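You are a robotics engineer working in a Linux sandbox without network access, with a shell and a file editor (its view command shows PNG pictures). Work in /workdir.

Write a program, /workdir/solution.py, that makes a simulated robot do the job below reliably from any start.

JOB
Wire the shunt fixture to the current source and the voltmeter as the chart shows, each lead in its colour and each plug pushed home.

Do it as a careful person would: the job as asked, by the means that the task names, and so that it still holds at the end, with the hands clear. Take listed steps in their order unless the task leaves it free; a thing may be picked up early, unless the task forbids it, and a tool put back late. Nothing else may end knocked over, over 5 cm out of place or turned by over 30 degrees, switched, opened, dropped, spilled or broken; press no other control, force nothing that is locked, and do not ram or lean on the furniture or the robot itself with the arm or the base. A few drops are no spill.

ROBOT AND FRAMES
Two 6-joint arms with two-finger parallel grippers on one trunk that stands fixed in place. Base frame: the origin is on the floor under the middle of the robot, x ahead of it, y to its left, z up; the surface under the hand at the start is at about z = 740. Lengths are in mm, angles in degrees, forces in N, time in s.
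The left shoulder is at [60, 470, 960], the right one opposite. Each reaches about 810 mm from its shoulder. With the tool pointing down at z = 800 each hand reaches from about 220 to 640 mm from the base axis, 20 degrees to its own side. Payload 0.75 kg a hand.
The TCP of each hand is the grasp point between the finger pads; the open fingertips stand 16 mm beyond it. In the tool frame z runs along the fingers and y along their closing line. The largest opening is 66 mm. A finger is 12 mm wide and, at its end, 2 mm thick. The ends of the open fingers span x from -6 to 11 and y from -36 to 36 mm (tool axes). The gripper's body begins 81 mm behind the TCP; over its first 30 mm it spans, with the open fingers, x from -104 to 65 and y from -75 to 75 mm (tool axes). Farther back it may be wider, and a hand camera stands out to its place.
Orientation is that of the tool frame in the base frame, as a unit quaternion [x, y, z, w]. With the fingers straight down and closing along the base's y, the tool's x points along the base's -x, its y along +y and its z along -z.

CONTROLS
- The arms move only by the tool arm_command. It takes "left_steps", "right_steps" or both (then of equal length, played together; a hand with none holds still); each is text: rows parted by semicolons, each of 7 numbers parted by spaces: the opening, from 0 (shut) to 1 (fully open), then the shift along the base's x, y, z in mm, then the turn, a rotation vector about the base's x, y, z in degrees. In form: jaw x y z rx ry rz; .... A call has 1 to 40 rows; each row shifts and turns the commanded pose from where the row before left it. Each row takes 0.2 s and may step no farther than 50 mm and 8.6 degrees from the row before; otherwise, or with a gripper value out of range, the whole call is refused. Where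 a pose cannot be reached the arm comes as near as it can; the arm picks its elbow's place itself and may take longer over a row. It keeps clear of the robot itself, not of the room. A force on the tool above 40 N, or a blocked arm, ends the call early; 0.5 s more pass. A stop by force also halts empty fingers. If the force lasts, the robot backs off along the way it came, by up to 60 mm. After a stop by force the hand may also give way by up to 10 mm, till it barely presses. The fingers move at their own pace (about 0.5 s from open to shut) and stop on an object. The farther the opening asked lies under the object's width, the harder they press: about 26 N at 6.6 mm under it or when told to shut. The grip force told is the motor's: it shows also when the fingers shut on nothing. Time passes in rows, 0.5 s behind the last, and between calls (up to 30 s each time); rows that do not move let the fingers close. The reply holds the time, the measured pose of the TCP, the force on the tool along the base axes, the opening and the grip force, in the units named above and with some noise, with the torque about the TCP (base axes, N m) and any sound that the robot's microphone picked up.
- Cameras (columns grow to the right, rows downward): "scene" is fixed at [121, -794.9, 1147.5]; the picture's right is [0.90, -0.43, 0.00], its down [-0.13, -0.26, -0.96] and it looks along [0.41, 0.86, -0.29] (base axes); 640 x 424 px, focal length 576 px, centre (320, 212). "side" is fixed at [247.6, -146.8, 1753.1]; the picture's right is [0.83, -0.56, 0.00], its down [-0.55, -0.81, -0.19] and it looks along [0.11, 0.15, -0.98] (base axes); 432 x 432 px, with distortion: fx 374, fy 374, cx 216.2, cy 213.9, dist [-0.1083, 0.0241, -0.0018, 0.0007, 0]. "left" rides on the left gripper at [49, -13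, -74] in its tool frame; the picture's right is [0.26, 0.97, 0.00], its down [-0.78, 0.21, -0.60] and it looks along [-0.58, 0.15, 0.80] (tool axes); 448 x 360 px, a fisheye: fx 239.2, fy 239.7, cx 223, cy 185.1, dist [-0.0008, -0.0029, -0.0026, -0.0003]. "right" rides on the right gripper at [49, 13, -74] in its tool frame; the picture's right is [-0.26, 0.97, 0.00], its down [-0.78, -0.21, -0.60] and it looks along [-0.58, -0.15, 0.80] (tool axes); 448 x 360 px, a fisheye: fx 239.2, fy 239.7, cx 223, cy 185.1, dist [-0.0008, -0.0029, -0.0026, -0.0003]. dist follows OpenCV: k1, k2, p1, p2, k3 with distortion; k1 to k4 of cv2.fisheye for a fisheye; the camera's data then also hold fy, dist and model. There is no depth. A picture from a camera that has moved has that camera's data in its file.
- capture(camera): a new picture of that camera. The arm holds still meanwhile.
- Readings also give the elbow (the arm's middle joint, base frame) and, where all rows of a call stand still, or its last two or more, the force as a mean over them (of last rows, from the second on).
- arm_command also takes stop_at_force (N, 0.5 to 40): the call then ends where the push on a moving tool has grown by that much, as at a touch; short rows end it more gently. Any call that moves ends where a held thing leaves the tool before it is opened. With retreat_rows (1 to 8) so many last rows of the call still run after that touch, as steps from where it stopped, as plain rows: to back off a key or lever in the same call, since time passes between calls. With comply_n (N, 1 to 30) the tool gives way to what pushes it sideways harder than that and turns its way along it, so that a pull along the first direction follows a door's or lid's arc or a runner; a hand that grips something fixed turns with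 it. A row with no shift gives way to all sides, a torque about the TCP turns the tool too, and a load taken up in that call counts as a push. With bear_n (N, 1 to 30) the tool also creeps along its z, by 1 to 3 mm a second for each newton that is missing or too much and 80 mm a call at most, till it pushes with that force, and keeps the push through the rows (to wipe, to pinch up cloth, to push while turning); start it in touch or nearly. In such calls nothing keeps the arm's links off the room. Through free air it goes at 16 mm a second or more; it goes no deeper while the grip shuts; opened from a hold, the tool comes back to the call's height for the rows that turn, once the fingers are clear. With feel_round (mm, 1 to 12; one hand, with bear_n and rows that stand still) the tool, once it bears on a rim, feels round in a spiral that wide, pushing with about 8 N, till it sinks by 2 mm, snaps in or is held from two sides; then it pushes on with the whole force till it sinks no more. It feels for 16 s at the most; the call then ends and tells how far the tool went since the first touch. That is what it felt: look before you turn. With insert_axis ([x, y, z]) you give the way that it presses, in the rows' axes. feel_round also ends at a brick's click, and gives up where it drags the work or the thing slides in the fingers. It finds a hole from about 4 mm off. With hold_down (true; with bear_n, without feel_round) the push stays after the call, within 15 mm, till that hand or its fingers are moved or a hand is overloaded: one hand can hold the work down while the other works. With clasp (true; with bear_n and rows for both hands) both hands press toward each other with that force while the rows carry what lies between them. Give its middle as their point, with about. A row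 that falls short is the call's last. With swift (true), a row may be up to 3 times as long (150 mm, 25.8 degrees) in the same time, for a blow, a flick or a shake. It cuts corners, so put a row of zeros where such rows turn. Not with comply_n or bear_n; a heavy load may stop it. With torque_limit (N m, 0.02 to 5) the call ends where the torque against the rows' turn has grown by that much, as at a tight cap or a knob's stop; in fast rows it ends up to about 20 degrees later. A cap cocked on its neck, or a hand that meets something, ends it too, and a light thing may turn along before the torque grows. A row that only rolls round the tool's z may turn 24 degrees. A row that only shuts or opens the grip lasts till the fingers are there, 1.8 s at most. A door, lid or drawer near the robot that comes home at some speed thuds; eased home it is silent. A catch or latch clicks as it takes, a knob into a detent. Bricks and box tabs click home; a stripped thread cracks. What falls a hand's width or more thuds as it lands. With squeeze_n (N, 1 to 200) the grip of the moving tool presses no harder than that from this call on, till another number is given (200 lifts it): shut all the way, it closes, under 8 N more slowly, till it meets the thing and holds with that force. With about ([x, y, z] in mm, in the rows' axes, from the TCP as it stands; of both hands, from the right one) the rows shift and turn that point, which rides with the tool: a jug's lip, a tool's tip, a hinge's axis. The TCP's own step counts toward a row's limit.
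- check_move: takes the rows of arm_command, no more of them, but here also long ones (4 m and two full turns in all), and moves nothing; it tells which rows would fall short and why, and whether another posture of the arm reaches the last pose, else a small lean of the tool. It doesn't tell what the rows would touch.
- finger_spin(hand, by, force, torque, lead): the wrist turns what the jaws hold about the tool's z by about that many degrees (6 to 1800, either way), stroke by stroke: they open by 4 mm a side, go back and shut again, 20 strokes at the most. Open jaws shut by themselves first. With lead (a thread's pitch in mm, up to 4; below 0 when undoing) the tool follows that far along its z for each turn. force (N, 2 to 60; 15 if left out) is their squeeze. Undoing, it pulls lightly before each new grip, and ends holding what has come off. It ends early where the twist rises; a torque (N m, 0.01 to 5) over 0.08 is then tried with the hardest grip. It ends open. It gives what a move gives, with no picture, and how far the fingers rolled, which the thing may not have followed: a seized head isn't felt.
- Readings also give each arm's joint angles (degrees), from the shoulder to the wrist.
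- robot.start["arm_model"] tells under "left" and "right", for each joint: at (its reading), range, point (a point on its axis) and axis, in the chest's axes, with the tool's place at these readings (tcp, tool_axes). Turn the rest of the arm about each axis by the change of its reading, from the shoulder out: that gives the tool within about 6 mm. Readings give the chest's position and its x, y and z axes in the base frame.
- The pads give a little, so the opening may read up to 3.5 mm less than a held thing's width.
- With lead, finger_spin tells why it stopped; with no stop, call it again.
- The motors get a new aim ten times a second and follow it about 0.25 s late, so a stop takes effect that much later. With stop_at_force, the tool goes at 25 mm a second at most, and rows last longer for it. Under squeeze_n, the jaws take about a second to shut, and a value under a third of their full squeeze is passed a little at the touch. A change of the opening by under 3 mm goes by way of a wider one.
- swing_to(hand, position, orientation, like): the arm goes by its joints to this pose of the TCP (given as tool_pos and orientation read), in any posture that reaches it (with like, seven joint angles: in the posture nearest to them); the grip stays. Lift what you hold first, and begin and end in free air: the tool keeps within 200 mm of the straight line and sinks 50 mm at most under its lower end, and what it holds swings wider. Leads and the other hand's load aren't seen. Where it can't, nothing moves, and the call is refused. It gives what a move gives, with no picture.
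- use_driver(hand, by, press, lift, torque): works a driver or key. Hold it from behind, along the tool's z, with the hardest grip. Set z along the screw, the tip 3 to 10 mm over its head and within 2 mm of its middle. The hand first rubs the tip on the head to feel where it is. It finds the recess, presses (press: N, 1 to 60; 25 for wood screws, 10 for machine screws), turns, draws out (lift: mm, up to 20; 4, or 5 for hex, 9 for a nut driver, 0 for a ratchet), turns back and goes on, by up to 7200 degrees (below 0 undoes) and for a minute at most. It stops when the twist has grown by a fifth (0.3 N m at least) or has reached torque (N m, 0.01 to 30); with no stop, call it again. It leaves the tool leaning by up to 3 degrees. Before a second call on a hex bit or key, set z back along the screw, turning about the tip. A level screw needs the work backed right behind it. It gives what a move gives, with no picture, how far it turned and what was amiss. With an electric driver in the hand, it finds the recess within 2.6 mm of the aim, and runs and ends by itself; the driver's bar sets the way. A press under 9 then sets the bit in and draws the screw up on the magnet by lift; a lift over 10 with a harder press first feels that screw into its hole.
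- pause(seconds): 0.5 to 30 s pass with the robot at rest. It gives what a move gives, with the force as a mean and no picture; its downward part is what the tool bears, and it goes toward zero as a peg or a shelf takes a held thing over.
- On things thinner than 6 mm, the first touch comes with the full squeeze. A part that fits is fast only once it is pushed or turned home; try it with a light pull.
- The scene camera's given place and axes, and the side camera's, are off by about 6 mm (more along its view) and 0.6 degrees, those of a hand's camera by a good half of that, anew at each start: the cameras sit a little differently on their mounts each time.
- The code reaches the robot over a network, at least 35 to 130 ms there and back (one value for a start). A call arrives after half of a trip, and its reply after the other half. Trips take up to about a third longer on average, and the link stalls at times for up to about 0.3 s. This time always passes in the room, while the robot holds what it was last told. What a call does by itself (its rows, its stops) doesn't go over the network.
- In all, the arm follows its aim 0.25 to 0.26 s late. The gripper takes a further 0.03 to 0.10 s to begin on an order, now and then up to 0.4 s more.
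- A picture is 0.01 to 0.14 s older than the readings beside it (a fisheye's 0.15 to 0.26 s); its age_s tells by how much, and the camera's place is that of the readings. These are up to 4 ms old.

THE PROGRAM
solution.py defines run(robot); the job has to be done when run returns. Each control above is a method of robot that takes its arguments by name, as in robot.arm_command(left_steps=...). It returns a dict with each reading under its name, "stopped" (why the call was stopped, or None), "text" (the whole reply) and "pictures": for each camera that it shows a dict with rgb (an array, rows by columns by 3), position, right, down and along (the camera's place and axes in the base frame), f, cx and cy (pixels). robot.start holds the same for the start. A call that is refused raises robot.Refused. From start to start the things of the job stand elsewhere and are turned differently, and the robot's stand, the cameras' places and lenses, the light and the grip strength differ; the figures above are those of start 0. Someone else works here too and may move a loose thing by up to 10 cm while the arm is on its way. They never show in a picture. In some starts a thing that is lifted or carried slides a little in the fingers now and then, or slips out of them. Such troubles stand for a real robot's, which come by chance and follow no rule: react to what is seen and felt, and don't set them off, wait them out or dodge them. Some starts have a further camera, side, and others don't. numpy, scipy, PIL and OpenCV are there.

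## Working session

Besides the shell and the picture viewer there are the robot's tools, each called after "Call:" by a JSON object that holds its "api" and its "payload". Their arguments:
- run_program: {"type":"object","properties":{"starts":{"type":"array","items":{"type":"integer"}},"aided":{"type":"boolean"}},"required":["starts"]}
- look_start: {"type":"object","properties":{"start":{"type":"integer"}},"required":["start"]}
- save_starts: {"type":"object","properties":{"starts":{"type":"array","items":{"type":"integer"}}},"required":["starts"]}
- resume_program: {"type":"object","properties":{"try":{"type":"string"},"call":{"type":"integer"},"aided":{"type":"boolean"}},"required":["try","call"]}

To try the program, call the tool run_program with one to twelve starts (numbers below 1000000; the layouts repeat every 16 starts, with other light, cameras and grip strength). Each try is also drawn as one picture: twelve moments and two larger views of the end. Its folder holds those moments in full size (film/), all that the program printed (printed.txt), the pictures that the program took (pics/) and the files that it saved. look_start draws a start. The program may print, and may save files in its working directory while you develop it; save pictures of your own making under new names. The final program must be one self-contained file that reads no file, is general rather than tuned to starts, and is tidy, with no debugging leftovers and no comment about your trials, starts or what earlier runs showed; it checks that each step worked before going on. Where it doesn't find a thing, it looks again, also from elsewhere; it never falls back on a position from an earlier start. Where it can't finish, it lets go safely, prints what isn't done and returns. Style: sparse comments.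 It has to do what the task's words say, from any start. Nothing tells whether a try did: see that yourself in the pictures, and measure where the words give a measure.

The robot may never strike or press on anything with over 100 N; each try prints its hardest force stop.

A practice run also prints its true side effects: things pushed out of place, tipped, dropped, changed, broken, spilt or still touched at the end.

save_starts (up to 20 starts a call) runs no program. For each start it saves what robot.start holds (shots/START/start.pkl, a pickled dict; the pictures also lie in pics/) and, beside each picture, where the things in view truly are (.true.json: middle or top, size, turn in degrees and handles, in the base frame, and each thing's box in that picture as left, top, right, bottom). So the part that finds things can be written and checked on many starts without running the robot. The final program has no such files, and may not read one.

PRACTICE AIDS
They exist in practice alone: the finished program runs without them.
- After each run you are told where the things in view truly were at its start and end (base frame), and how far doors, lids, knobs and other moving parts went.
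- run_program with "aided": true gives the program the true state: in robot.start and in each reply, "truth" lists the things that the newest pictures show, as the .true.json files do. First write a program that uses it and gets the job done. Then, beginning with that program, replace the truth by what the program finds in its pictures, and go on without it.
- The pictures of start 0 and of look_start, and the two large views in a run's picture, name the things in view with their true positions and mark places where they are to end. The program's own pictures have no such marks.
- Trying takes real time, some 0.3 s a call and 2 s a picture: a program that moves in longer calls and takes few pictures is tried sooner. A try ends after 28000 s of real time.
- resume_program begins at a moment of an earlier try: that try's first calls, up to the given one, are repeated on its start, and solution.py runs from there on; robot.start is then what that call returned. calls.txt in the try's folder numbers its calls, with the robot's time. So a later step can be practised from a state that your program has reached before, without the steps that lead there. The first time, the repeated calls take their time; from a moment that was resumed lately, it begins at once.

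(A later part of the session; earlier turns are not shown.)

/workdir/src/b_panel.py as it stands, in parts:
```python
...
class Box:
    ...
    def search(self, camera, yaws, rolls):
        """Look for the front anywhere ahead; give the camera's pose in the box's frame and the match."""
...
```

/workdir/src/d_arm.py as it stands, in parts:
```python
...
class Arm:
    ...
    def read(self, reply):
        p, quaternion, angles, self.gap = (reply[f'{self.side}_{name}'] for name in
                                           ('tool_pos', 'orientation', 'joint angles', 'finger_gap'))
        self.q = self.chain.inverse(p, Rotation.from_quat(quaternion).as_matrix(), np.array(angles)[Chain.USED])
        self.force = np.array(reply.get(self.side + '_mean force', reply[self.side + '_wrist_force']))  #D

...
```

Call:
{"api": "run_program", "payload": {"starts": [0,1,2,3,4,5,6,7], "aided": true}}

```text
start 0: the program ran to its end; ended at 901 s after 460 calls; force stops 1, the hardest at 40 N; side effects: none; picture: runs/010_start0/film.png
truly, at the start (base frame, mm): red patch lead middle [325.0, -21.0, 747.0]; red banana plug middle [426.0, -59.0, 747.0], turned 75.0 degrees; red banana plug middle [423.0, -87.0, 746.0], turned 54.0 degrees; black patch lead middle [329.0, 148.0, 743.0]; black banana plug middle [446.0, 165.0, 746.0], turned -94.0 degrees; black banana plug middle [443.0, 117.0, 746.0], turned -94.0 degrees; yellow patch lead middle [295.0, -201.0, 743.0]; yellow banana plug middle [412.0, -185.0, 746.0], turned -94.0 degrees; yellow banana plug middle [408.0, -233.0, 746.0], turned -94.0 degrees; blue patch lead middle [332.0, 6.0, 744.0]; blue banana plug middle [448.0, 34.0, 746.0], turned -88.0 degrees; blue banana plug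 middle [447.0, -14.0, 746.0], turned -91.0 degrees; brass thumb nut middle [365.0, 287.0, 750.0], turned -90.0 degrees; current source middle [554.0, 153.0, 787.0], turned -86.0 degrees; brass thumb nut middle [420.0, 287.0, 750.0], turned -90.0 degrees; bench voltmeter middle [554.0, -170.0, 787.0], turned -89.0 degrees
truly, at the end (base frame, mm): red patch lead middle [397.0, 52.0, 770.0]; red banana plug middle [487.0, 110.0, 776.0], turned 94.0 degrees; red banana plug middle [484.0, 47.0, 776.0], turned 90.0 degrees; black patch lead middle [389.0, 26.0, 764.0]; black banana plug middle [484.0, 148.0, 776.0], turned -85.0 degrees; black banana plug middle [483.0, -67.0, 776.0], turned -90.0 degrees; yellow patch lead middle [399.0, -38.0, 770.0]; yellow banana plug middle [483.0, 9.0, 776.0], turned -89.0 degrees; yellow banana plug middle [484.0, -133.0, 776.0], turned -90.0 degrees; blue patch lead middle [391.0, -44.0, 750.0]; blue banana plug middle [474.0, 15.0, 746.0], turned -123.0 degrees; blue banana plug middle [484.0, -171.0, 776.0], turned -90.0 degrees; brass thumb nut middle [365.0, 287.0, 750.0], turned -90.0 degrees; steel pillar middle [380.0, 340.0, 752.0], turned -90.0 degrees; brass thumb nut middle [420.0, 287.0, 750.0], turned -90.0 degrees; steel pillar middle [430.0, 340.0, 752.0], turned -90.0 degrees
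Trying again: no plug is in sight and within reach
Trying again: no plug is in sight and within reach
Trying again: no plug is in sight and within reach
Trying again: no plug is in sight and within reach
Trying again: no plug is in sight and within reach
Trying again: no plug is in sight and within reach
Trying again: no plug is in sight and within reach
Trying again: no plug is in sight and within reach
Trying again: no plug is in sight and within reach
Trying again: the left arm was stopped: stopped in row 5 (left hand): the force on the tool passed its limit at 40 N (the readings are from after the stop); the commanded pose is now the measured one
Trying again: no plug is in sight and within reach

start 1: the program ran to its end; ended at 839 s after 457 calls; force stops 1, the hardest at 40 N; side effects: none; picture: runs/010_start1/film.png
truly, at the start (base frame, mm): red patch lead middle [313.0, -40.0, 745.0]; red banana plug middle [430.0, -49.0, 746.0], turned -107.0 degrees; red banana plug middle [418.0, -94.0, 746.0], turned -105.0 degrees; black patch lead middle [294.0, 112.0, 743.0]; black banana plug middle [379.0, 194.0, 746.0], turned -58.0 degrees; black banana plug middle [404.0, 154.0, 746.0], turned -58.0 degrees; yellow patch lead middle [230.0, -181.0, 743.0]; yellow banana plug middle [332.0, -123.0, 746.0], turned -72.0 degrees; yellow banana plug middle [347.0, -168.0, 746.0], turned -72.0 degrees; blue patch lead middle [292.0, 2.0, 743.0]; blue banana plug middle [399.0, 58.0, 746.0], turned -68.0 degrees; blue banana plug middle [394.0, 41.0, 746.0], turned -59.0 degrees; current source middle [548.0, 155.0, 787.0], turned -82.0 degrees; brass thumb nut middle [365.0, 287.0, 750.0], turned -90.0 degrees; brass thumb nut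 middle [420.0, 287.0, 750.0], turned -90.0 degrees; brass thumb nut middle [475.0, 287.0, 750.0], turned -90.0 degrees
truly, at the end (base frame, mm): red patch lead middle [394.0, 48.0, 766.0]; red banana plug middle [485.0, 106.0, 776.0], turned -81.0 degrees; red banana plug middle [488.0, 50.0, 776.0], turned -92.0 degrees; black patch lead middle [416.0, 40.0, 782.0]; black banana plug middle [478.0, 143.0, 776.0], turned -81.0 degrees; black banana plug middle [484.0, -63.0, 776.0], turned -93.0 degrees; yellow patch lead middle [376.0, -60.0, 760.0]; yellow banana plug middle [488.0, 12.0, 776.0], turned -92.0 degrees; yellow banana plug middle [483.0, -127.0, 776.0], turned -90.0 degrees; blue patch lead middle [380.0, -69.0, 760.0]; blue banana plug middle [487.0, -25.0, 776.0], turned -92.0 degrees; blue banana plug middle [483.0, -165.0, 776.0], turned -91.0 degrees; brass thumb nut middle [365.0, 287.0, 750.0], turned -90.0 degrees; steel pillar middle [380.0, 340.0, 752.0], turned -90.0 degrees; brass thumb nut middle [420.0, 287.0, 750.0], turned -90.0 degrees; red test board middle [310.0, 410.0, 748.0], turned -94.0 degrees
Trying again: the blue plug cannot be brought to COM in this grasp
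Trying again: the right arm was stopped: stopped in row 1 (right hand): the force on the tool passed its limit at 40 N (the readings are from after the stop); the commanded pose is now the measured one

start 2: the program ran to its end; ended at 836 s after 442 calls; force stops 0; side effects: none; picture: runs/010_start2/film.png
truly, at the start (base frame, mm): red patch lead middle [286.0, -66.0, 743.0]; red banana plug middle [403.0, -57.0, 746.0], turned -97.0 degrees; red banana plug middle [397.0, -104.0, 746.0], turned -97.0 degrees; black patch lead middle [318.0, 150.0, 743.0]; black banana plug middle [422.0, 210.0, 746.0], turned -67.0 degrees; black banana plug middle [432.0, 165.0, 746.0], turned -70.0 degrees; yellow patch lead middle [269.0, -153.0, 743.0]; yellow banana plug middle [385.0, -170.0, 746.0], turned -110.0 degrees; yellow banana plug middle [368.0, -215.0, 746.0], turned -110.0 degrees; blue patch lead middle [300.0, 63.0, 745.0]; blue banana plug middle [421.0, 71.0, 746.0], turned 97.0 degrees; blue banana plug middle [403.0, 43.0, 747.0], turned 70.0 degrees; bench voltmeter middle [543.0, -168.0, 787.0], turned -93.0 degrees; current source middle [553.0, 145.0, 787.0], turned -90.0 degrees; brass thumb nut middle [365.0, 287.0, 750.0], turned -90.0 degrees; brass thumb nut middle [420.0, 287.0, 750.0], turned -90.0 degrees
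truly, at the end (base frame, mm): red patch lead middle [376.0, 64.0, 758.0]; red banana plug middle [484.0, 107.0, 776.0], turned -90.0 degrees; red banana plug middle [491.0, 50.0, 776.0], turned -92.0 degrees; black patch lead middle [385.0, 38.0, 759.0]; black banana plug middle [484.0, 145.0, 776.0], turned -90.0 degrees; black banana plug middle [487.0, -64.0, 776.0], turned -92.0 degrees; yellow patch lead middle [377.0, -32.0, 764.0]; yellow banana plug middle [490.0, 11.0, 775.0], turned -91.0 degrees; yellow banana plug middle [476.0, -126.0, 776.0], turned -93.0 degrees; blue patch lead middle [451.0, -56.0, 773.0]; blue banana plug middle [489.0, -26.0, 776.0], turned 88.0 degrees; blue banana plug middle [473.0, -164.0, 776.0], turned 87.0 degrees; brass thumb nut middle [365.0, 287.0, 750.0], turned -90.0 degrees; steel pillar middle [380.0, 340.0, 752.0], turned -90.0 degrees; brass thumb nut middle [420.0, 287.0, 750.0], turned -90.0 degrees; steel pillar middle [430.0, 340.0, 752.0], turned -90.0 degrees
Trying again: the fingers did not close on the red plug alone
Trying again: the right arm did not get where it was sent

start 3: the program ran to its end; ended at 934 s after 464 calls; force stops 1, the hardest at 40 N; side effects: none; picture: runs/010_start3/film.png
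truly, at the start (base frame, mm): red patch lead middle [294.0, -80.0, 743.0]; red banana plug middle [402.0, -34.0, 746.0], turned -79.0 degrees; red banana plug middle [412.0, -81.0, 746.0], turned -79.0 degrees; black patch lead middle [284.0, 187.0, 743.0]; black banana plug middle [401.0, 181.0, 746.0], turned -105.0 degrees; black banana plug middle [389.0, 134.0, 746.0], turned -105.0 degrees; yellow patch lead middle [328.0, -200.0, 743.0]; yellow banana plug middle [445.0, -184.0, 746.0], turned -94.0 degrees; yellow banana plug middle [441.0, -232.0, 746.0], turned -94.0 degrees; blue patch lead middle [290.0, 80.0, 743.0]; blue banana plug middle [406.0, 60.0, 746.0], turned -112.0 degrees; blue banana plug middle [388.0, 15.0, 746.0], turned -112.0 degrees; brass thumb nut middle [365.0, 287.0, 750.0], turned -90.0 degrees; brass thumb nut middle [420.0, 287.0, 750.0], turned -90.0 degrees; bench voltmeter middle [553.0, -165.0, 787.0], turned -90.0 degrees; steel pillar middle [380.0, 340.0, 752.0], turned -90.0 degrees
truly, at the end (base frame, mm): red patch lead middle [371.0, 81.0, 758.0]; red banana plug middle [483.0, 114.0, 776.0], turned -90.0 degrees; red banana plug middle [485.0, 46.0, 776.0], turned -89.0 degrees; black patch lead middle [386.0, 45.0, 758.0]; black banana plug middle [483.0, 152.0, 776.0], turned -90.0 degrees; black banana plug middle [485.0, -68.0, 776.0], turned -90.0 degrees; yellow patch lead middle [401.0, -30.0, 769.0]; yellow banana plug middle [484.0, 8.0, 777.0], turned -89.0 degrees; yellow banana plug middle [484.0, -127.0, 776.0], turned -91.0 degrees; blue patch lead middle [379.0, 10.0, 749.0]; blue banana plug middle [485.0, -30.0, 776.0], turned -90.0 degrees; blue banana plug middle [473.0, -40.0, 746.0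], turned -108.0 degrees; brass thumb nut middle [365.0, 287.0, 750.0], turned -90.0 degrees; steel pillar middle [380.0, 340.0, 752.0], turned -90.0 degrees; brass thumb nut middle [420.0, 287.0, 750.0], turned -90.0 degrees; steel pillar middle [430.0, 340.0, 752.0], turned -90.0 degrees
Trying again: the right arm was stopped: stopped in row 1 (right hand): the force on the tool passed its limit at 40 N (the readings are from after the stop); the commanded pose is now the measured one
Trying again: the red plug cannot be brought to A in this grasp
Trying again: no plug is in sight and within reach
Trying again: no plug is in sight and within reach
Trying again: no plug is in sight and within reach
Trying again: no plug is in sight and within reach
Trying again: no plug is in sight and within reach
Trying again: no plug is in sight and within reach
Trying again: no plug is in sight and within reach
Trying again: no plug is in sight and within reach
Trying again: no plug is in sight and within reach

start 4: the program ran to its end; ended at 874 s after 464 calls; force stops 0; side effects: none; picture: runs/010_start4/film.png
truly, at the start (base frame, mm): red patch lead middle [332.0, -68.0, 744.0]; red banana plug middle [448.0, -90.0, 746.0], turned -115.0 degrees; red banana plug middle [430.0, -131.0, 746.0], turned -113.0 degrees; black patch lead middle [314.0, 103.0, 743.0]; black banana plug middle [429.0, 126.0, 746.0], turned -91.0 degrees; black banana plug middle [428.0, 78.0, 746.0], turned -91.0 degrees; yellow patch lead middle [287.0, -204.0, 743.0]; yellow banana plug middle [404.0, -214.0, 746.0], turned -107.0 degrees; yellow banana plug middle [391.0, -260.0, 746.0], turned -107.0 degrees; blue patch lead middle [281.0, -70.0, 743.0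]; blue banana plug middle [369.0, 8.0, 747.0], turned -62.0 degrees; blue banana plug middle [397.0, -38.0, 746.0], turned -64.0 degrees; current source middle [540.0, 97.0, 787.0], turned -88.0 degrees; brass thumb nut middle [365.0, 237.0, 750.0], turned -90.0 degrees; brass thumb nut middle [420.0, 237.0, 750.0], turned -90.0 degrees; brass thumb nut middle [475.0, 237.0, 750.0], turned -90.0 degrees
truly, at the end (base frame, mm): red patch lead middle [400.0, -38.0, 764.0]; red banana plug middle [473.0, 57.0, 776.0], turned -88.0 degrees; red banana plug middle [483.0, -8.0, 776.0], turned -87.0 degrees; black patch lead middle [380.0, -24.0, 762.0]; black banana plug middle [471.0, 94.0, 776.0], turned -87.0 degrees; black banana plug middle [489.0, -121.0, 776.0], turned -89.0 degrees; yellow patch lead middle [377.0, -119.0, 757.0]; yellow banana plug middle [485.0, -45.0, 776.0], turned -88.0 degrees; yellow banana plug middle [484.0, -177.0, 776.0], turned -90.0 degrees; blue patch lead middle [391.0, -124.0, 760.0]; blue banana plug middle [488.0, -83.0, 776.0], turned -88.0 degrees; blue banana plug middle [484.0, -215.0, 776.0], turned -91.0 degrees; brass thumb nut middle [365.0, 237.0, 750.0], turned -90.0 degrees; steel pillar middle [380.0, 290.0, 752.0], turned -90.0 degrees; red test board middle [310.0, 360.0, 748.0], turned -94.0 degrees; white retaining cap middle [250.0, 389.0, 748.0], turned -90.0 degrees
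Trying again: the red plug cannot be brought to PLUS in this grasp

start 5: the program ran to its end; ended at 1029 s after 542 calls; force stops 0; side effects: none; picture: runs/010_start5/film.png
truly, at the start (base frame, mm): red patch lead middle [273.0, -87.0, 743.0]; red banana plug middle [375.0, -29.0, 746.0], turned -72.0 degrees; red banana plug middle [390.0, -74.0, 746.0], turned -72.0 degrees; black patch lead middle [316.0, 132.0, 743.0]; black banana plug middle [428.0, 169.0, 746.0], turned -83.0 degrees; black banana plug middle [433.0, 121.0, 746.0], turned -83.0 degrees; yellow patch lead middle [278.0, -164.0, 743.0]; yellow banana plug middle [391.0, -132.0, 746.0], turned -86.0 degrees; yellow banana plug middle [394.0, -180.0, 746.0], turned -86.0 degrees; blue patch lead middle [331.0, 21.0, 743.0]; blue banana plug middle [439.0, 70.0, 746.0], turned -78.0 degrees; blue banana plug middle [449.0, 23.0, 746.0], turned -78.0 degrees; brass thumb nut middle [365.0, 287.0, 750.0], turned -90.0 degrees; current source middle [548.0, 148.0, 787.0], turned -88.0 degrees; brass thumb nut middle [420.0, 287.0, 750.0], turned -90.0 degrees; steel pillar middle [380.0, 340.0, 752.0], turned -90.0 degrees
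truly, at the end (base frame, mm): red patch lead middle [402.0, 52.0, 764.0]; red banana plug middle [480.0, 107.0, 776.0], turned -88.0 degrees; red banana plug middle [468.0, 56.0, 776.0], turned -90.0 degrees; black patch lead middle [371.0, 52.0, 759.0]; black banana plug middle [478.0, 145.0, 776.0], turned -87.0 degrees; black banana plug middle [466.0, -57.0, 776.0], turned -92.0 degrees; yellow patch lead middle [368.0, -58.0, 759.0]; yellow banana plug middle [467.0, 19.0, 776.0], turned -91.0 degrees; yellow banana plug middle [484.0, -127.0, 776.0], turned -90.0 degrees; blue patch lead middle [371.0, -73.0, 757.0]; blue banana plug middle [466.0, -19.0, 776.0], turned -92.0 degrees; blue banana plug middle [484.0, -164.0, 776.0], turned -91.0 degrees; brass thumb nut middle [365.0, 287.0, 750.0], turned -90.0 degrees; steel pillar middle [380.0, 340.0, 752.0], turned -90.0 degrees; brass thumb nut middle [420.0, 287.0, 750.0], turned -90.0 degrees; steel pillar middle [430.0, 340.0, 752.0], turned -90.0 degrees
Trying again: the red plug is out of reach
Trying again: the fingers did not close on the red plug alone
Trying again: the pin does not enter socket PLUS

start 6: the program ran to its end; ended at 953 s after 487 calls; force stops 1, the hardest at 40 N; side effects: sw red lead a is still touched; sw red lead b is still touched; sw black lead is still touched; picture: runs/010_start6/film.png
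truly, at the start (base frame, mm): red patch lead middle [261.0, -40.0, 743.0]; red banana plug middle [375.0, -11.0, 746.0], turned -88.0 degrees; red banana plug middle [377.0, -59.0, 746.0], turned -88.0 degrees; black patch lead middle [225.0, 128.0, 742.0]; black banana plug middle [341.0, 146.0, 746.0], turned -93.0 degrees; black banana plug middle [339.0, 99.0, 746.0], turned -93.0 degrees; yellow patch lead middle [291.0, -146.0, 743.0]; yellow banana plug middle [405.0, -175.0, 746.0], turned -116.0 degrees; yellow banana plug middle [384.0, -218.0, 746.0], turned -116.0 degrees; blue patch lead middle [313.0, 65.0, 743.0]; blue banana plug middle [429.0, 90.0, 746.0], turned -91.0 degrees; blue banana plug middle [428.0, 42.0, 746.0], turned -91.0 degrees; brass thumb nut middle [420.0, 287.0, 750.0], turned -90.0 degrees; brass thumb nut middle [365.0, 287.0, 750.0], turned -90.0 degrees; current source middle [553.0, 145.0, 787.0], turned -90.0 degrees; brass thumb nut middle [475.0, 287.0, 750.0], turned -90.0 degrees
truly, at the end (base frame, mm): red patch lead middle [373.0, 120.0, 751.0]; red banana plug middle [414.0, 214.0, 746.0], turned -62.0 degrees; red banana plug middle [392.0, 227.0, 747.0], turned -29.0 degrees; black patch lead middle [407.0, 104.0, 766.0]; black banana plug middle [481.0, 150.0, 776.0], turned -94.0 degrees; black banana plug middle [457.0, -47.0, 776.0], turned -103.0 degrees; yellow patch lead middle [413.0, 6.0, 774.0]; yellow banana plug middle [470.0, 27.0, 776.0], turned -100.0 degrees; yellow banana plug middle [483.0, -125.0, 776.0], turned -91.0 degrees; blue patch lead middle [383.0, -48.0, 761.0]; blue banana plug middle [465.0, -10.0, 776.0], turned -101.0 degrees; blue banana plug middle [484.0, -163.0,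 776.0], turned -92.0 degrees; brass thumb nut middle [420.0, 287.0, 750.0], turned -90.0 degrees; brass thumb nut middle [365.0, 287.0, 750.0], turned -90.0 degrees; brass thumb nut middle [475.0, 287.0, 750.0], turned -90.0 degrees; steel pillar middle [430.0, 340.0, 752.0], turned -90.0 degrees
Trying again: the red plug is not where it was
Trying again: the red plug is not where it was
Trying again: the pin does not enter socket PLUS
Trying again: the red plug cannot be brought to A in this grasp
Trying again: socket A is not where it was
Trying again: socket A is not where it was
lution.py", line 1015, in lay
    self.let_go(19)
    ~~~~~~~~~~~^^^^
  File "solution.py", line 1000, in let_go
    arm.grip(opening)
    ~~~~~~~~^^^^^^^^^
  File "solution.py", line 623, in grip
    self.command(self.aim, ease=(0, 0))
    ~~~~~~~~~~~~^^^^^^^^^^^^^^^^^^^^^^^
  File "solution.py", line 600, in command
    raise Setback(f"the {self.side} arm was stopped: {reply['stopped']}")
<run_path>.Setback: the left arm was stopped: stopped in row 1 (left hand): the force on the tool passed its limit at 40 N (the readings are from after the stop); the commanded pose is now the measured one

start 7: the program ran to its end; ended at 949 s after 476 calls; force stops 0; side effects: none; picture: runs/010_start7/film.png
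truly, at the start (base frame, mm): red patch lead middle [324.0, -110.0, 743.0]; red banana plug middle [434.0, -69.0, 746.0], turned -81.0 degrees; red banana plug middle [442.0, -116.0, 746.0], turned -81.0 degrees; black patch lead middle [270.0, 154.0, 743.0]; black banana plug middle [377.0, 202.0, 746.0], turned -78.0 degrees; black banana plug middle [387.0, 155.0, 746.0], turned -78.0 degrees; yellow patch lead middle [363.0, -211.0, 743.0]; yellow banana plug middle [467.0, -156.0, 746.0], turned -74.0 degrees; yellow banana plug middle [480.0, -202.0, 746.0], turned -74.0 degrees; blue patch lead middle [302.0, 42.0, 743.0]; blue banana plug middle [419.0, 30.0, 746.0], turned -108.0 degrees; blue banana plug middle [404.0, -16.0, 746.0], turned -108.0 degrees; current source middle [537.0, 150.0, 787.0], turned -87.0 degrees; brass thumb nut middle [365.0, 287.0, 750.0], turned -90.0 degrees; brass thumb nut middle [420.0, 287.0, 750.0], turned -90.0 degrees; shunt fixture middle [553.0, -10.0, 797.0], turned -90.0 degrees
truly, at the end (base frame, mm): red patch lead middle [332.0, 96.0, 752.0]; red banana plug middle [470.0, 108.0, 776.0], turned -87.0 degrees; red banana plug middle [378.0, -20.0, 748.0], turned -139.0 degrees; black patch lead middle [386.0, 42.0, 765.0]; black banana plug middle [468.0, 146.0, 776.0], turned -86.0 degrees; black banana plug middle [475.0, -56.0, 776.0], turned -97.0 degrees; yellow patch lead middle [393.0, -52.0, 757.0]; yellow banana plug middle [476.0, 53.0, 747.0], turned -65.0 degrees; yellow banana plug middle [516.0, -133.0, 776.0], turned -89.0 degrees; blue patch lead middle [398.0, -68.0, 762.0]; blue banana plug middle [479.0, -19.0, 776.0], turned -96.0 degrees; blue banana plug middle [516.0, -171.0,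 776.0], turned -90.0 degrees; brass thumb nut middle [365.0, 287.0, 750.0], turned -90.0 degrees; steel pillar middle [380.0, 340.0, 752.0], turned -90.0 degrees; brass thumb nut middle [420.0, 287.0, 750.0], turned -90.0 degrees; red test board middle [310.0, 410.0, 748.0], turned -94.0 degrees
Trying again: the red plug cannot be brought to A in this grasp
Trying again: the red plug cannot be brought to A in this grasp
Trying again: no plug is in sight and within reach
Trying again: no plug is in sight and within reach
Trying again: no plug is in sight and within reach
Trying again: no plug is in sight and within reach
Trying again: no plug is in sight and within reach
Trying again: no plug is in sight and within reach
Trying again: no plug is in sight and within reach
Trying again: no plug is in sight and within reach
Trying again: no plug is in sight and within reach
```

```bash
cd /workdir && for s in 0 3 7; do echo "--- $s"; grep -E "=====|SETBACK|loose|REDO|RESEAT|real" runs/010_start$s/out.txt | cut -c1-250 | awk '!/no plug is in sight/ || c++<1' | head -24; done
```

```text
--- 0
45 loose red(417,-82,-37 q0.97) red(421,-56,-15 q0.93) red-extra(319,-335,71 q0.46 FALSE) blu(442,-10,2 q0.97) blu(443,37,2 q0.94) yel(404,-230,-4 q1.00) yel(407,-182,-4 q0.98) bla(435,121,-3 q0.84) bla(438,168,-2 q0.77) bla-extra(339,-312,172 q0.50 
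45 ===== PLUS [421.14 -56.16 745.75 -15.25  -1.18] right left
99 loose red(392,-34,-73 q1.00) red-extra(319,-333,71 q0.48 FALSE) blu(441,-11,-37 q0.98) blu(464,27,-41 q0.85) yel(407,-182,-4 q1.00) yel(403,-230,-4 q0.94) bla(439,168,0 q0.85) bla(435,121,-3 q0.84) bla-extra(340,-313,172 q0.55 FALSE)
99 ===== D [434.51 121.18 745.51  -2.95  -3.89] left right
160 loose red(405,-46,-86 q0.91) red-extra(319,-334,71 q0.49 FALSE) red-extra(333,-325,178 q0.44 FALSE) blu(446,-14,-44 q0.94) blu(467,24,-46 q0.77) yel(407,-182,-6 q0.95) yel(404,-230,-6 q0.89) bla(412,167,24 q0.80) bla-extra(340,-313,172 q0.60 FALS
160 ===== COM [446.21 -13.74 745.55 -44.1   -3.  ] right right
200 loose red(368,-136,-78 q1.00) red-extra(319,-334,71 q0.45 FALSE) blu(475,24,112 q0.52 FALSE) blue MISSED[483.0, 9.0, 746.0] yaw -150.0 tilt 89 yel(404,-230,-7 q0.95) yel(408,-182,-7 q0.95) bla(398,132,62 q0.83) bla-extra(342,-313,172 q0.56 FALSE)
200 ===== MINUS [398.36 132.45 746.16  62.09  -0.63] left left
235 loose red(367,-135,-82 q0.90) red-extra(332,-325,-177 q0.48 FALSE) red-extra(319,-333,69 q0.48 FALSE) blu(477,14,-59 q0.51) yel(407,-182,-4 q0.97) yel(404,-230,-5 q0.95)
235 ===== A [ 367.03 -134.84  746.43  -81.73   -1.23] right right
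271 loose blu(464,24,-31 q0.59 FALSE) blue MISSED[475.0, 14.0, 746.0] yaw -127.0 tilt 90 yel(403,-230,-4 q0.99) yel(407,-182,-4 q0.96)
271 ===== VOLTS [ 403.47 -230.01  746.23   -4.4    -0.8 ] right right
308 loose blu(470,20,-34 q0.69) yel(429,-188,-65 q0.96)
308 ===== B [ 428.89 -187.55  745.72  -64.68   -2.83] right right
345 loose blu(469,20,-33 q0.63)
345 SETBACK no plug is in sight and within reach
354 loose blu(469,20,-33 q0.50)
362 loose blu(469,21,-33 q0.52)
370 loose blu(469,20,-32 q0.56)
379 loose blu(469,21,-33 q0.53)
388 loose blu(472,17,-33 q0.54)
397 loose blu(468,20,-34 q0.64)
405 loose blu(469,20,-33 q0.60)
413 loose blu(469,20,-33 q0.62)
--- 3
46 loose red(403,-31,7 q0.92) red(412,-79,10 q0.89) blu(388,19,-22 q0.96) blu(405,64,-21 q0.96) yel(446,-182,-6 q0.92) yel(442,-230,-5 q0.89) bla(400,184,-11 q0.81) bla(387,138,-14 q0.80) bla-extra(346,-313,170 q0.56 FALSE) bla-extra(383,14,-27 q0.51
46 ===== B [ 445.64 -182.24  745.66   -6.47   -2.8 ] right right
56 SETBACK the right arm was stopped: stopped in row 1 (right hand): the force on the tool passed its limit at 40 N (the readings are from after the stop); the commanded pose is now the measured one
69 loose red(412,-78,13 q0.93) red(403,-31,8 q0.90) blu(388,19,-21 q0.99) blu(405,64,-21 q0.89) yel(442,-229,-5 q0.92) yel(446,-179,-4 q0.90) bla(398,183,-15 q0.88) bla(387,137,-12 q0.80) bla-extra(383,14,-26 q0.58 FALSE) bla-extra(347,-313,171 q0.44
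69 ===== D [387.47 137.28 745.75 -11.97  -1.36] left right
128 loose red(405,-31,12 q0.97) red(412,-79,9 q0.90) blu(405,64,-21 q0.94) blu(388,19,-22 q0.92) yel(446,-180,-6 q0.89) yel(443,-230,-6 q0.87) bla(401,168,55 q0.79) bla-extra(384,14,-27 q0.49 FALSE) bla-extra(445,-324,-9 q0.46 FALSE) bla-extra(347,-3
128 ===== PLUS [405.2  -30.71 745.2   12.1   -9.27] left left
164 loose red(425,-77,-36 q0.92) blu(387,19,-22 q0.93) blu(405,64,-21 q0.91) yel(443,-229,-7 q0.93) yel(447,-179,-5 q0.86) bla(431,184,58 q0.94) bla-extra(346,-313,172 q0.48 FALSE) bla-extra(321,-323,73 q0.45 FALSE)
164 ===== MINUS [430.81 184.17 745.95  57.54  -1.39] left left
201 loose red(425,-77,-44 q0.96) blu(405,63,-21 q0.97) blu(388,18,-22 q0.97) yel(444,-228,-6 q0.96) yel(447,-179,-5 q0.89)
201 ===== A [425.04 -76.62 745.53 -43.89  -3.31] right right
211 SETBACK the red plug cannot be brought to A in this grasp
226 loose red(433,-125,-45 q0.98) red MISSED[417.0, -122.0, 747.0] yaw -91.0 tilt 91 blu(388,19,-22 q0.95) blu(405,64,-21 q0.91) yel(442,-230,-5 q0.91) yel(446,-181,-7 q0.85)
226 ===== C [405.18  63.57 745.66 -20.65  -2.65] left left
256 RESEAT C
279 loose red(435,-121,-52 q1.00) blu(450,-24,6 q0.82) yel(442,-230,-5 q0.92) yel(447,-179,-6 q0.91)
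279 ===== A [ 435.34 -121.34  745.42  -52.1    -3.89] right right
315 loose blu(464,-31,3 q0.77) yel(442,-229,-5 q0.89) yel(446,-180,-6 q0.85)
315 ===== VOLTS [ 442.11 -229.45  745.86   -4.93   -3.08] right right
353 loose blu(464,-32,2 q0.76) yel(429,-185,-68 q0.94)
353 ===== B [ 428.83 -185.26  745.48  -68.11   -3.38] right right
392 loose blu(471,-35,-14 q0.78)
392 SETBACK no plug is in sight and within reach
401 loose blu(471,-35,160 q0.70)
--- 7
43 loose red(441,-116,6 q0.97) red(432,-68,11 q0.93) red-extra(321,-336,70 q0.49 FALSE) blu(417,30,-19 q0.94) blu(403,-15,-19 q0.93) yel(478,-203,15 q0.92) yel(465,-156,15 q0.83) bla(385,155,12 q0.86) bla(375,202,13 q0.85) bla-extra(345,-315,171 q0.6
43 ===== PLUS [432.44 -68.18 745.72  10.62  -3.48] right left
94 loose red(431,-101,-43 q0.97) red-extra(321,-336,71 q0.50 FALSE) blu(418,31,-15 q0.87) blu(402,-16,-19 q0.87) yel(478,-203,15 q0.92) yel(465,-156,15 q0.86) bla(385,155,12 q0.91) bla(375,202,16 q0.80) bla-extra(347,-317,176 q0.55 FALSE)
94 ===== D [385.11 154.87 745.51  12.04  -2.79] left right
153 loose red(431,-100,-43 q0.97) red-extra(321,-337,71 q0.43 FALSE) blu(418,31,-18 q0.96) blu(403,-14,-17 q0.90) yel(478,-203,15 q0.91) yel(465,-156,15 q0.86) bla(355,162,53 q0.80) bla-extra(343,-315,169 q0.51 FALSE)
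153 ===== A [431.37 -99.7  745.49 -43.34  -3.34] right right
166 SETBACK the red plug cannot be brought to A in this grasp
183 loose red(364,7,-28 q0.88) red-extra(321,-336,72 q0.50 FALSE) red-extra(335,-326,-179 q0.44 FALSE) red MISSED[357.0, 25.0, 747.0] yaw -98.0 tilt 86 blu(403,-16,-17 q0.91) blu(417,31,-19 q0.89) yel(465,-156,16 q0.89) yel(478,-203,15 q0.84) bla(374
183 ===== B [ 464.6  -156.32  746.17   15.69   -0.98] right right
222 loose red(364,7,-28 q0.88) red-extra(335,-326,-179 q0.48 FALSE) red-extra(321,-336,72 q0.45 FALSE) blu(417,31,-19 q0.95) blu(402,-16,-15 q0.69) yel(454,-183,-39 q0.83) bla(375,196,68 q0.99) bla-extra(404,29,-26 q0.56 FALSE)
222 ===== VOLTS [ 453.79 -182.57  745.62  -38.79   -3.14] right right
260 loose red(365,8,-28 q0.91) red-extra(321,-336,71 q0.50 FALSE) red-extra(335,-326,180 q0.48 FALSE) blu(417,31,-19 q0.94) blu(402,-17,-15 q0.58) bla(375,196,68 q0.99) bla-extra(343,-315,170 q0.65 FALSE) bla-extra(392,-20,171 q0.50 FALSE)
260 ===== COM [402.25 -16.53 745.52 -15.39  -2.92] right right
300 loose red(391,-62,-30 q0.73) red-extra(321,-337,72 q0.42 FALSE) blu(408,59,34 q0.98) bla(351,102,82 q0.76) bla-extra(343,-315,169 q0.63 FALSE)
300 ===== C [407.7   58.61 745.77  34.44  -3.2 ] right right
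338 loose red(370,-90,-65 q0.78) red-extra(335,-326,-179 q0.49 FALSE) red-extra(321,-336,71 q0.44 FALSE) bla(350,111,74 q0.74) bla-extra(343,-314,168 q0.70 FALSE) bla-extra(436,-325,-9 q0.44 FALSE)
338 ===== MINUS [350.28 111.07 746.02  74.06  -3.21] left left
377 loose red(367,-68,-73 q0.72) red-extra(322,-335,70 q0.49 FALSE)
377 ===== A [366.67 -68.37 745.59 -72.76  -1.88] right right
387 SETBACK the red plug cannot be brought to A in this grasp
409 loose red(378,-17,-56 q0.85) red-extra(321,-336,71 q0.47 FALSE) red-extra(335,-326,180 q0.45 FALSE) red MISSED[386.0, 15.0, 762.0] yaw -91.0 tilt 104
409 SETBACK no plug is in sight and within reach
417 loose red(377,-20,-50 q0.82) red-extra(321,-335,71 q0.53 FALSE) red-extra(335,-326,-180 q0.46 FALSE)
425 loose red(377,-19,-50 q0.85) red-extra(335,-326,-179 q0.48 FALSE) red-extra(321,-336,71 q0.47 FALSE)
```

```bash
cd /workdir && for s in 0 1 2 3 4 5 7; do echo "--- $s"; grep -B5 -E "SETBACK" runs/010_start$s/out.txt | grep -v -E "sight|loose|options|^--" | cut -c1-190 | awk '/SETBACK/{print buf $0; buf=""; next}{buf=buf $0 "\n"}' | grep -v "no plug is in"; done
```

```text
--- 0
336 check B [ 0.64 -0.05 -0.06 -0.3  -0.75] 0.82 T [-14.    0.   -0.1] yaw 0 tilt 90 box [553.0, -10.0]
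432 ===== C [462.56  23.11 745.77 -31.98   1.14] left left
434 hover [462.56  23.11 745.77 -31.98   1.14] 12.0 [[468.85, 18.58, 746.89, -32.48, -0.73, 0.71]]
434 clearance [ 0.17  4.    7.2  11.5 ]
435 SETBACK the left arm was stopped: stopped in row 5 (left hand): the force on the tool passed its limit at 40 N (the readings are from after the stop); the commanded pose is now the measu
--- 1
226 down [ 1.48 -2.    0.02] 13.7
227 grip [ 1.84 -2.43  0.05] 11.2
227 slide out
232 held fresh [ -0.87   0.66 -12.39  -3.12   9.75] 0.51
232 approach 85 roll 0.0 match 0.94 miss [-82.8   -0.68  23.33] mouth [ 0.39  0.27 -0.12] T [-113.     1.    17.9] yaw 18 tilt 132 box [553.0, -165.0]
232 SETBACK the blue plug cannot be brought to COM in this grasp
285 ===== B [ 332.65 -127.26  746.18   16.11   -0.65] right right
288 hover [ 332.65 -127.26  746.18   16.11   -0.65] 0.0 [[346.99, -174.82, 746.39, 14.57, -1.26, 0.78], [333.17, -125.62, 745.85, 16.97, -2.33, 0.6]]
288 clearance [-0.6  0.  11.5 11.5]
293 down [-0.9  -0.95  0.12] 23.2
294 SETBACK the right arm was stopped: stopped in row 1 (right hand): the force on the tool passed its limit at 40 N (the readings are from after the stop); the commanded pose is now the mea
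--- 2
176 ===== A [401.91 -97.57 745.47 -46.92  -2.32] right right
178 hover [401.91 -97.57 745.47 -46.92  -2.32] 0.0 [[402.01, -98.18, 745.96, -47.95, -1.39, 0.75]]
178 clearance [-0.47  8.    8.5  11.5 ]
182 down [ 0.45 -0.28  0.01] 20.2
183 grip [ 0.64 -0.21 -0.25] 13.2
183 SETBACK the fingers did not close on the red plug alone
372 push 14 14 [16.86  2.29  1.53] T [-17.   -0.2   0.9] yaw 2 tilt 88 box [558.0, -10.0] 
373 push 14 16 [17.66  2.39  1.74] T [-18.   -1.5   0.9] yaw 4 tilt 88 box [559.0, -10.0] 
379 check A [-2.91 -1.17 -0.07  1.82 -1.41] 0.79 T [-18.   -0.5  -0.1] yaw 2 tilt 90 box [559.0, -10.0]
379 RESEAT A
383 SETBACK the right arm did not get where it was sent
--- 3
46 ===== B [ 445.64 -182.24  745.66   -6.47   -2.8 ] right right
49 hover [ 445.64 -182.24  745.66   -6.47   -2.8 ] 0.0 [[446.83, -181.08, 745.62, -3.96, 0.42, 0.93], [443.6, -229.57, 745.62, -4.51, -0.74, 0.88]]
49 clearance [-0.67  4.   11.5  11.5 ]
54 down [ 0.74 -0.68  1.07] 22.9
55 down [1.4  0.44 0.9 ] 22.4
56 SETBACK the right arm was stopped: stopped in row 1 (right hand): the force on the tool passed its limit at 40 N (the readings are from after the stop); the commanded pose is now the meas
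203 hover [425.04 -76.62 745.53 -43.89  -3.31] 2.0 [[425.46, -76.87, 745.84, -43.72, -1.01, 0.98]]
203 clearance [-0.51  0.    7.2  11.5 ]
208 down [-1.22 -1.19  0.86] 18.8
209 down [-0.33 -0.52  0.65] 19.5
210 grip [-0.15 -0.21  0.56] 11.0
211 SETBACK the red plug cannot be brought to A in this grasp
--- 4
144 clearance [-0.69  4.   11.5  11.5 ]
149 down [0.19 0.54 0.63] 22.9
150 grip [ 1.48 -0.57  0.72] 11.0
153 held fresh [  3.1    0.22 -12.07   0.67   0.31] 0.71
153 approach 85 roll 18.0 match 0.93 miss [-83.48  -1.02  18.56] mouth [0.24 0.19 0.44] T [-113.5   -1.1   18.9] yaw 0 tilt 91 box [540.0, 97.0]
153 SETBACK the red plug cannot be brought to PLUS in this grasp
--- 5
309 ===== PLUS [372.83 -25.91 745.14  17.07  -4.82] left left
313 hover [372.83 -25.91 745.14  17.07  -4.82] 0.0 [[387.48, -72.12, 745.9, 18.55, -0.55, 0.77]]
313 SETBACK the red plug is out of reach
362 hover [416.49  17.29 745.82  -7.24  -0.43] 0.0 [[416.01, 17.4, 746.2, -7.94, 0.04, 0.83]]
362 clearance [-0.38  0.   10.    7.2 ]
366 down [ 1.06 -1.08  3.98] 16.8
367 down [ 1.49 -1.7   3.44] 16.7
368 grip [ 0.82 -2.91  3.17] 13.5
368 SETBACK the fingers did not close on the red plug alone
425 held [  3.43  -0.03 -11.44   0.36   1.51] 0.73
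425 approach 12 roll 0.0 match 0.94 miss [-17.85  -6.18  -1.7 ] mouth [-0.42 -0.61  0.02] T [-45.6  -6.5  -2.1] yaw -1 tilt 90 box [547.0, 148.0]
427 held [  3.38  -0.04 -11.39   0.35   1.52] 0.72
427 approach 4 roll 0.0 match 0.93 miss [-10.56  -7.45  -0.96] mouth [-0.58 -0.43 -0.21] T [-37.6  -6.8  -1.1] yaw -1 tilt 91 box [547.0, 148.0]
427 REDO
429 SETBACK the pin does not enter socket PLUS
--- 7
161 down [ 0.44 -0.45  1.08] 23.5
162 down [ 0.67 -0.43  1.01] 23.4
163 grip [ 0.79 -0.01  0.73] 10.7
166 held fresh [  3.84  -0.04 -12.44  -0.34   1.13] 0.8
166 approach 85 roll 18.0 match 0.97 miss [-84.73   0.3   16.33] mouth [ 0.4  -0.27  0.1 ] T [-28.   61.   -0.1] yaw 3 tilt 89 box [553.0, -10.0]
166 SETBACK the red plug cannot be brought to A in this grasp
379 hover [366.67 -68.37 745.59 -72.76  -1.88] 0.0 [[367.03, -68.24, 746.32, -71.61, -3.64, 0.71]]
379 clearance [-0.14 -4.    7.2  11.5 ]
384 down [0.31 0.94 1.02] 19.3
385 down [0.5  1.13 1.1 ] 19.5
386 grip [-0.51  1.13  0.88] 11.3
387 SETBACK the red plug cannot be brought to A in this grasp
```

```bash
cd /workdir && cat > st.py <<'E'
import re,sys,glob
for f in sorted(glob.glob(f'runs/{sys.argv[1]}_start*/out.txt'),key=lambda f:int(re.findall(r'start(\d+)',f)[0])):
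    L=open(f).read().splitlines();print(f.split('/')[1]);cur=None
    for l in L:
        w=l.split()
        if len(w)<2: continue
        if w[1]=='=====': name=w[2];arms=w[-2][0]+w[-1][0]
        if w[1]=='approach':
            m=re.search(r'roll (\S+) match (\S+) miss \[(.*?)\]',l);v=[float(a) for a in m[3].split()]
            if w[2]=='85': cur=dict(i=w[0],match=[],miss=[],push=[],box=[])
            cur['roll']=m[1];cur['match'].append(float(m[2]));cur['miss'].append('%.1f,%.1f'%tuple(v[1:]))
        if w[1]=='push' and cur:
            m=re.search(r'push (\S+) (\S+) \[(.*?)\]',l);v=[float(a) for a in m[3].split()]
            cur['push'].append('%.1f%s'%(v[0],'!'*('snap' in l)))
            b=re.search(r'box \[(.*?),',l)
            if b: cur['box'].append(float(b[1]))
        if w[1] in('check','REDO','SETBACK') and cur:
            c=re.search(r'\[ *(\S+).*?\] (\S+)',l) if w[1]=='check' else None
            print(' ',cur['i'],name,arms,'r'+cur['roll'][:-2],'m%.2f'%min(cur['match']),' '.join(cur['miss'][2:]),'|',' '.join(cur['push']),'| box %+.0f'%(cur['box'][-1]-cur['box'][0]) if cur['box'] else '', 'chk %s q%s'%(c[1],c[2]) if c else w[1]);cur=None
E
python3 st.py 010
```

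```text
010_start0
  75 PLUS rl r0 m0.93 -1.2,-1.0 0.3,-1.0 | 2.9 8.1 9.7 14.6! | box +0 chk 1.53 q0.8
  135 D lr r0 m0.69 0.6,-1.5 -0.3,-0.1 | 3.5 8.2 10.1 13.9! | box +0 chk -0.29 q0.74
  175 COM rr r0 m0.93 -0.3,-0.1 -0.3,-0.7 | 4.3 8.9 10.7 14.7! | box +0 chk 0.19 q0.9
  212 MINUS ll r0 m0.91 -0.2,-0.5 0.5,-2.1 | 3.1 8.4 10.9 14.4! | box +0 chk 0.79 q0.48
  246 A rr r16 m0.97 0.4,-0.8 -0.4,-0.0 | 3.5 8.7 10.3 14.4! | box +0 chk 0.48 q0.84
  283 VOLTS rr r0 m0.92 -0.1,0.0 0.4,0.2 | 3.7 8.6 10.7 15.0! | box +0 chk 0.54 q0.83
  320 B rr r8 m0.94 0.1,-0.3 0.1,-1.1 | 4.1 8.1 12.6 14.5! | box +0 chk 0.64 q0.82
010_start1
  74 PLUS rl r0 m0.94 -0.3,-0.1 0.8,-0.6 | 3.6 8.4 9.9 14.0! | box +0 chk 0.22 q0.88
  129 D lr r0 m0.92 0.1,-0.6 1.0,-0.5 | 3.0 8.0 10.3 11.6 14.9! | box +0 chk 0.04 q0.8
  164 A rr r18 m0.94 0.5,-1.3 0.5,0.1 | 3.6 8.1 13.6! | box +0 chk -0.09 q0.86
  199 MINUS ll r0 m0.93 -1.5,-0.9 -0.9,0.0 | 3.6 8.6 10.0 14.0! | box +0 chk 1.12 q0.54
  232 COM rr r0 m0.94  |   SETBACK
  260 C rr r0 m0.92 -0.2,-0.0 -0.1,-1.5 | 3.0 7.4 9.2 13.3! | box +0 chk 0.08 q0.84
  321 VOLTS rr r0 m0.92 -0.9,0.6 0.9,-0.7 | 3.5 7.0 10.8 13.5! | box +0 chk -0.62 q0.84
  357 COM rr r0 m0.94 1.1,-1.2 -0.5,0.2 | 4.0 8.6 13.3! | box +0 chk -1.01 q0.85
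  400 B rr r0 m0.93 0.2,-1.5 0.6,-0.8 | 3.7 8.4 10.6 11.3 12.4 13.4 13.9 16.0 | box +3 chk -2.85 q0.85
010_start2
  73 D lr r0 m0.91 0.6,-0.9 0.1,0.3 | 4.2 7.3 11.1 13.2 15.4! | box +0 chk -0.02 q0.76
  114 COM rr r0 m0.93 -1.6,-0.9 1.0,-0.1 | 3.7 8.3 10.3 14.7! | box +0 chk 0.16 q0.86
  151 PLUS ll r0 m0.94 -1.0,0.6 -0.1,-0.2 | 3.7 8.3 10.4 14.3! | box +0 chk 0.57 q0.84
  207 B rr r6 m0.94 0.6,-1.1 -0.0,0.5 | 3.7 8.7 10.6 15.4! | box +0 chk 0.91 q0.82
  245 C ll r-12 m0.91 -0.5,1.4 -1.0,-0.1 | 3.3 7.6 8.6 9.4 10.1 10.6 12.4 15.4! | box +2 chk 0.17 q0.78
  287 MINUS ll r0 m0.91 -0.0,-0.8 0.3,-1.2 | 3.8 8.4 10.2 14.2! | box +0 chk 1.57 q0.48
  322 VOLTS rr r0 m0.93 1.0,-1.1 2.1,-0.8 | 2.9 7.7 10.1 14.3! | box +0 chk 0.41 q0.9
  359 A rr r16 m0.95 0.4,-0.6 -0.7,0.1 | 3.1 7.4 10.9 13.6 14.3 16.6 16.9 17.7 | box +4 chk -2.91 q0.79
010_start3
  102 D lr r0 m0.91 -0.6,-0.5 1.2,0.2 | 4.0 8.2 11.6 12.3 14.9! | box +0 chk -0.61 q0.75
  140 PLUS ll r0 m0.92 0.3,-1.2 -0.2,-1.1 | 3.6 8.1 12.0 14.7! | box +0 chk 1.8 q0.85
  177 MINUS ll r0 m0.93 -0.0,1.3 0.6,0.3 | 3.6 8.3 10.5 14.1! | box +0 chk 1.51 q0.51
  236 C ll r-12 m0.93 0.9,0.1 -0.2,0.5 | 3.0 7.5 8.2 9.2 9.5 9.6 10.2 11.2 | box +1 chk -4.77 q0.78
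  289 A rr r18 m0.94 -0.8,-0.8 0.3,-0.4 | 3.5 8.8 10.8 13.0 14.8! | box +0 chk 0.32 q0.81
  328 VOLTS rr r0 m0.92 0.9,-0.3 -0.2,0.4 | 4.3 9.4 11.4 13.8 15.6! | box +0 chk 1.18 q0.81
  364 B rr r10 m0.92 0.7,-0.5 -0.2,-0.0 | 3.6 8.0 10.3 11.5 13.7! | box +0 chk -0.18 q0.78
010_start4
  76 B rr r0 m0.92 -0.0,-0.3 -0.4,-0.7 | 4.6 9.2 10.7 15.0! | box +0 chk 0.18 q0.81
  115 COM rr r0 m0.89 0.5,-0.4 -0.6,-0.8 | 4.5 9.2 10.8 15.3! | box +0 chk 0.62 q0.65
  153 PLUS rr r18 m0.93  |   SETBACK
  201 D lr r0 m0.94 -1.0,-1.5 0.1,0.3 | 4.4 8.9 10.9 14.1! | box +0 chk -1.36 q0.79
  236 MINUS ll r0 m0.92 -0.8,-1.2 1.7,0.7 | 4.2 8.5 10.1 13.6! | box +0 chk 1.16 q0.49
  272 A rr r16 m0.95 0.6,-0.8 1.2,0.4 | 3.1 7.6 9.8 12.6 13.5! | box +0 chk -0.52 q0.85
  312 VOLTS rr r0 m0.93 -1.5,-0.8 -1.5,-0.8 | 4.8 10.1 12.1 16.3! | box +0 chk 1.1 q0.91
  353 C rr r0 m0.93 0.7,0.8 0.3,-1.2 | 2.9 8.2 10.0 14.3! | box +0 chk 0.31 q0.83
  388 PLUS ll r0 m0.92 -1.9,-0.6 1.7,-0.8 | 4.3 8.9 11.0 14.8! | box +0 chk 1.66 q0.86
010_start5
  76 COM lr r0 m0.93 -0.2,-0.6 0.6,-0.9 | 3.2 7.7 9.9 13.8! | box +0 chk -0.12 q0.86
  131 D lr r0 m0.92 0.8,-0.6 0.3,-0.4 | 4.1 8.6 10.8 14.5! | box +0 chk 0.05 q0.75
  168 C ll r-10 m0.94 -0.8,-1.4 0.5,0.3 | 4.6 7.9 10.3 14.0! | box +0 chk -0.15 q0.82
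  202 B rr r6 m0.93 0.8,-0.0 0.2,-0.3 | 4.0 8.6 10.3 14.3! | box +0 chk 0.05 q0.88
  249 VOLTS rr r0 m0.92 1.9,-0.2 0.1,0.1 | 3.4 8.2 12.1 14.6! | box +0 chk 0.49 q0.88
  285 MINUS ll r0 m0.92 -0.3,-0.8 0.1,0.3 | 3.8 9.4 10.6 14.3! | box +0 chk 1.22 q0.5
  333 A rr r18 m0.95 1.7,0.5 -0.0,-0.7 | 3.2 8.1 9.8 12.4 13.1 15.5! | box +1 chk -0.32 q0.85
  397 PLUS ll r0 m0.93 -1.2,-1.7 -1.7,0.1 | 0.9 1.6 | box +0 REDO
  410 PLUS ll r0 m0.93 -3.3,-0.6 -4.4,-0.2 |   REDO
  421 PLUS ll r0 m0.93 -6.2,-1.7 -7.5,-1.0 |   REDO
  459 PLUS ll r-18 m0.91 0.3,-1.0 -1.2,0.2 | 3.4 8.4 10.7 14.6! | box +0 chk 1.36 q0.79
010_start6
  74 COM lr r0 m0.93 -0.9,-0.3 0.4,-0.3 | 3.1 7.9 10.3 14.5! | box +0 chk 0.24 q0.87
  108 C ll r-10 m0.91 0.6,0.5 -0.2,0.2 | 1.4 7.5 9.8 10.3 11.7 11.9 13.5 14.9 | box +2 chk -4.51 q0.78
  159 B rr r6 m0.93 -0.2,-0.7 0.8,-0.6 | 3.8 8.2 10.9 13.4 14.9! | box +0 chk 0.72 q0.85
  201 D rr r0 m0.89 -0.8,-1.5 0.3,0.2 | 4.0 8.9 10.6 14.3! | box +0 chk -1.06 q0.77
  238 VOLTS rr r0 m0.93 0.7,-0.4 -0.6,-0.8 | 3.4 8.2 10.5 14.0! | box +0 chk -0.21 q0.8
  301 MINUS ll r0 m0.92 0.0,-0.2 0.4,-1.2 | 4.0 8.3 11.8 14.2 15.1! | box +0 chk 1.28 q0.46
  350 PLUS ll r0 m0.90 -1.4,-1.9 -3.6,-0.5 |   REDO
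  361 PLUS ll r0 m0.90 -2.1,-0.6 -4.7,0.2 |   REDO
  372 PLUS ll r0 m0.90 -2.0,-0.9 -4.4,-0.9 |   REDO
010_start7
  70 PLUS rl r0 m0.93 0.0,-0.8 0.8,-0.3 | 4.1 9.2 11.9 15.2! | box +0 chk 1.75 q0.88
  128 D lr r0 m0.88 0.3,-1.0 -1.7,-0.8 | 4.1 8.9 11.3 15.1! | box +0 chk 0.08 q0.77
  166 A rr r18 m0.97  |   SETBACK
  196 B rr r8 m0.92 -0.2,-0.5 1.0,-0.1 | 4.4 8.9 10.7 13.3 14.9! | box +0 chk 0.13 q0.85
  235 VOLTS rr r2 m0.92 -0.7,-0.6 -0.5,0.2 | 3.7 8.3 12.0 14.3! | box +0 chk 0.47 q0.87
  275 COM rr r0 m0.93 -1.3,-0.8 0.1,-0.0 | 3.9 8.5 12.6 15.0! | box +0 chk 0.63 q0.87
  313 C rr r0 m0.92 -0.4,0.8 0.2,-0.5 | 3.5 7.8 10.1 14.2! | box +0 chk -0.12 q0.81
  351 MINUS ll r0 m0.91 -1.1,-0.2 0.6,-0.8 | 3.2 8.4 10.3 11.4 14.8! | box +0 chk 1.22 q0.46
```

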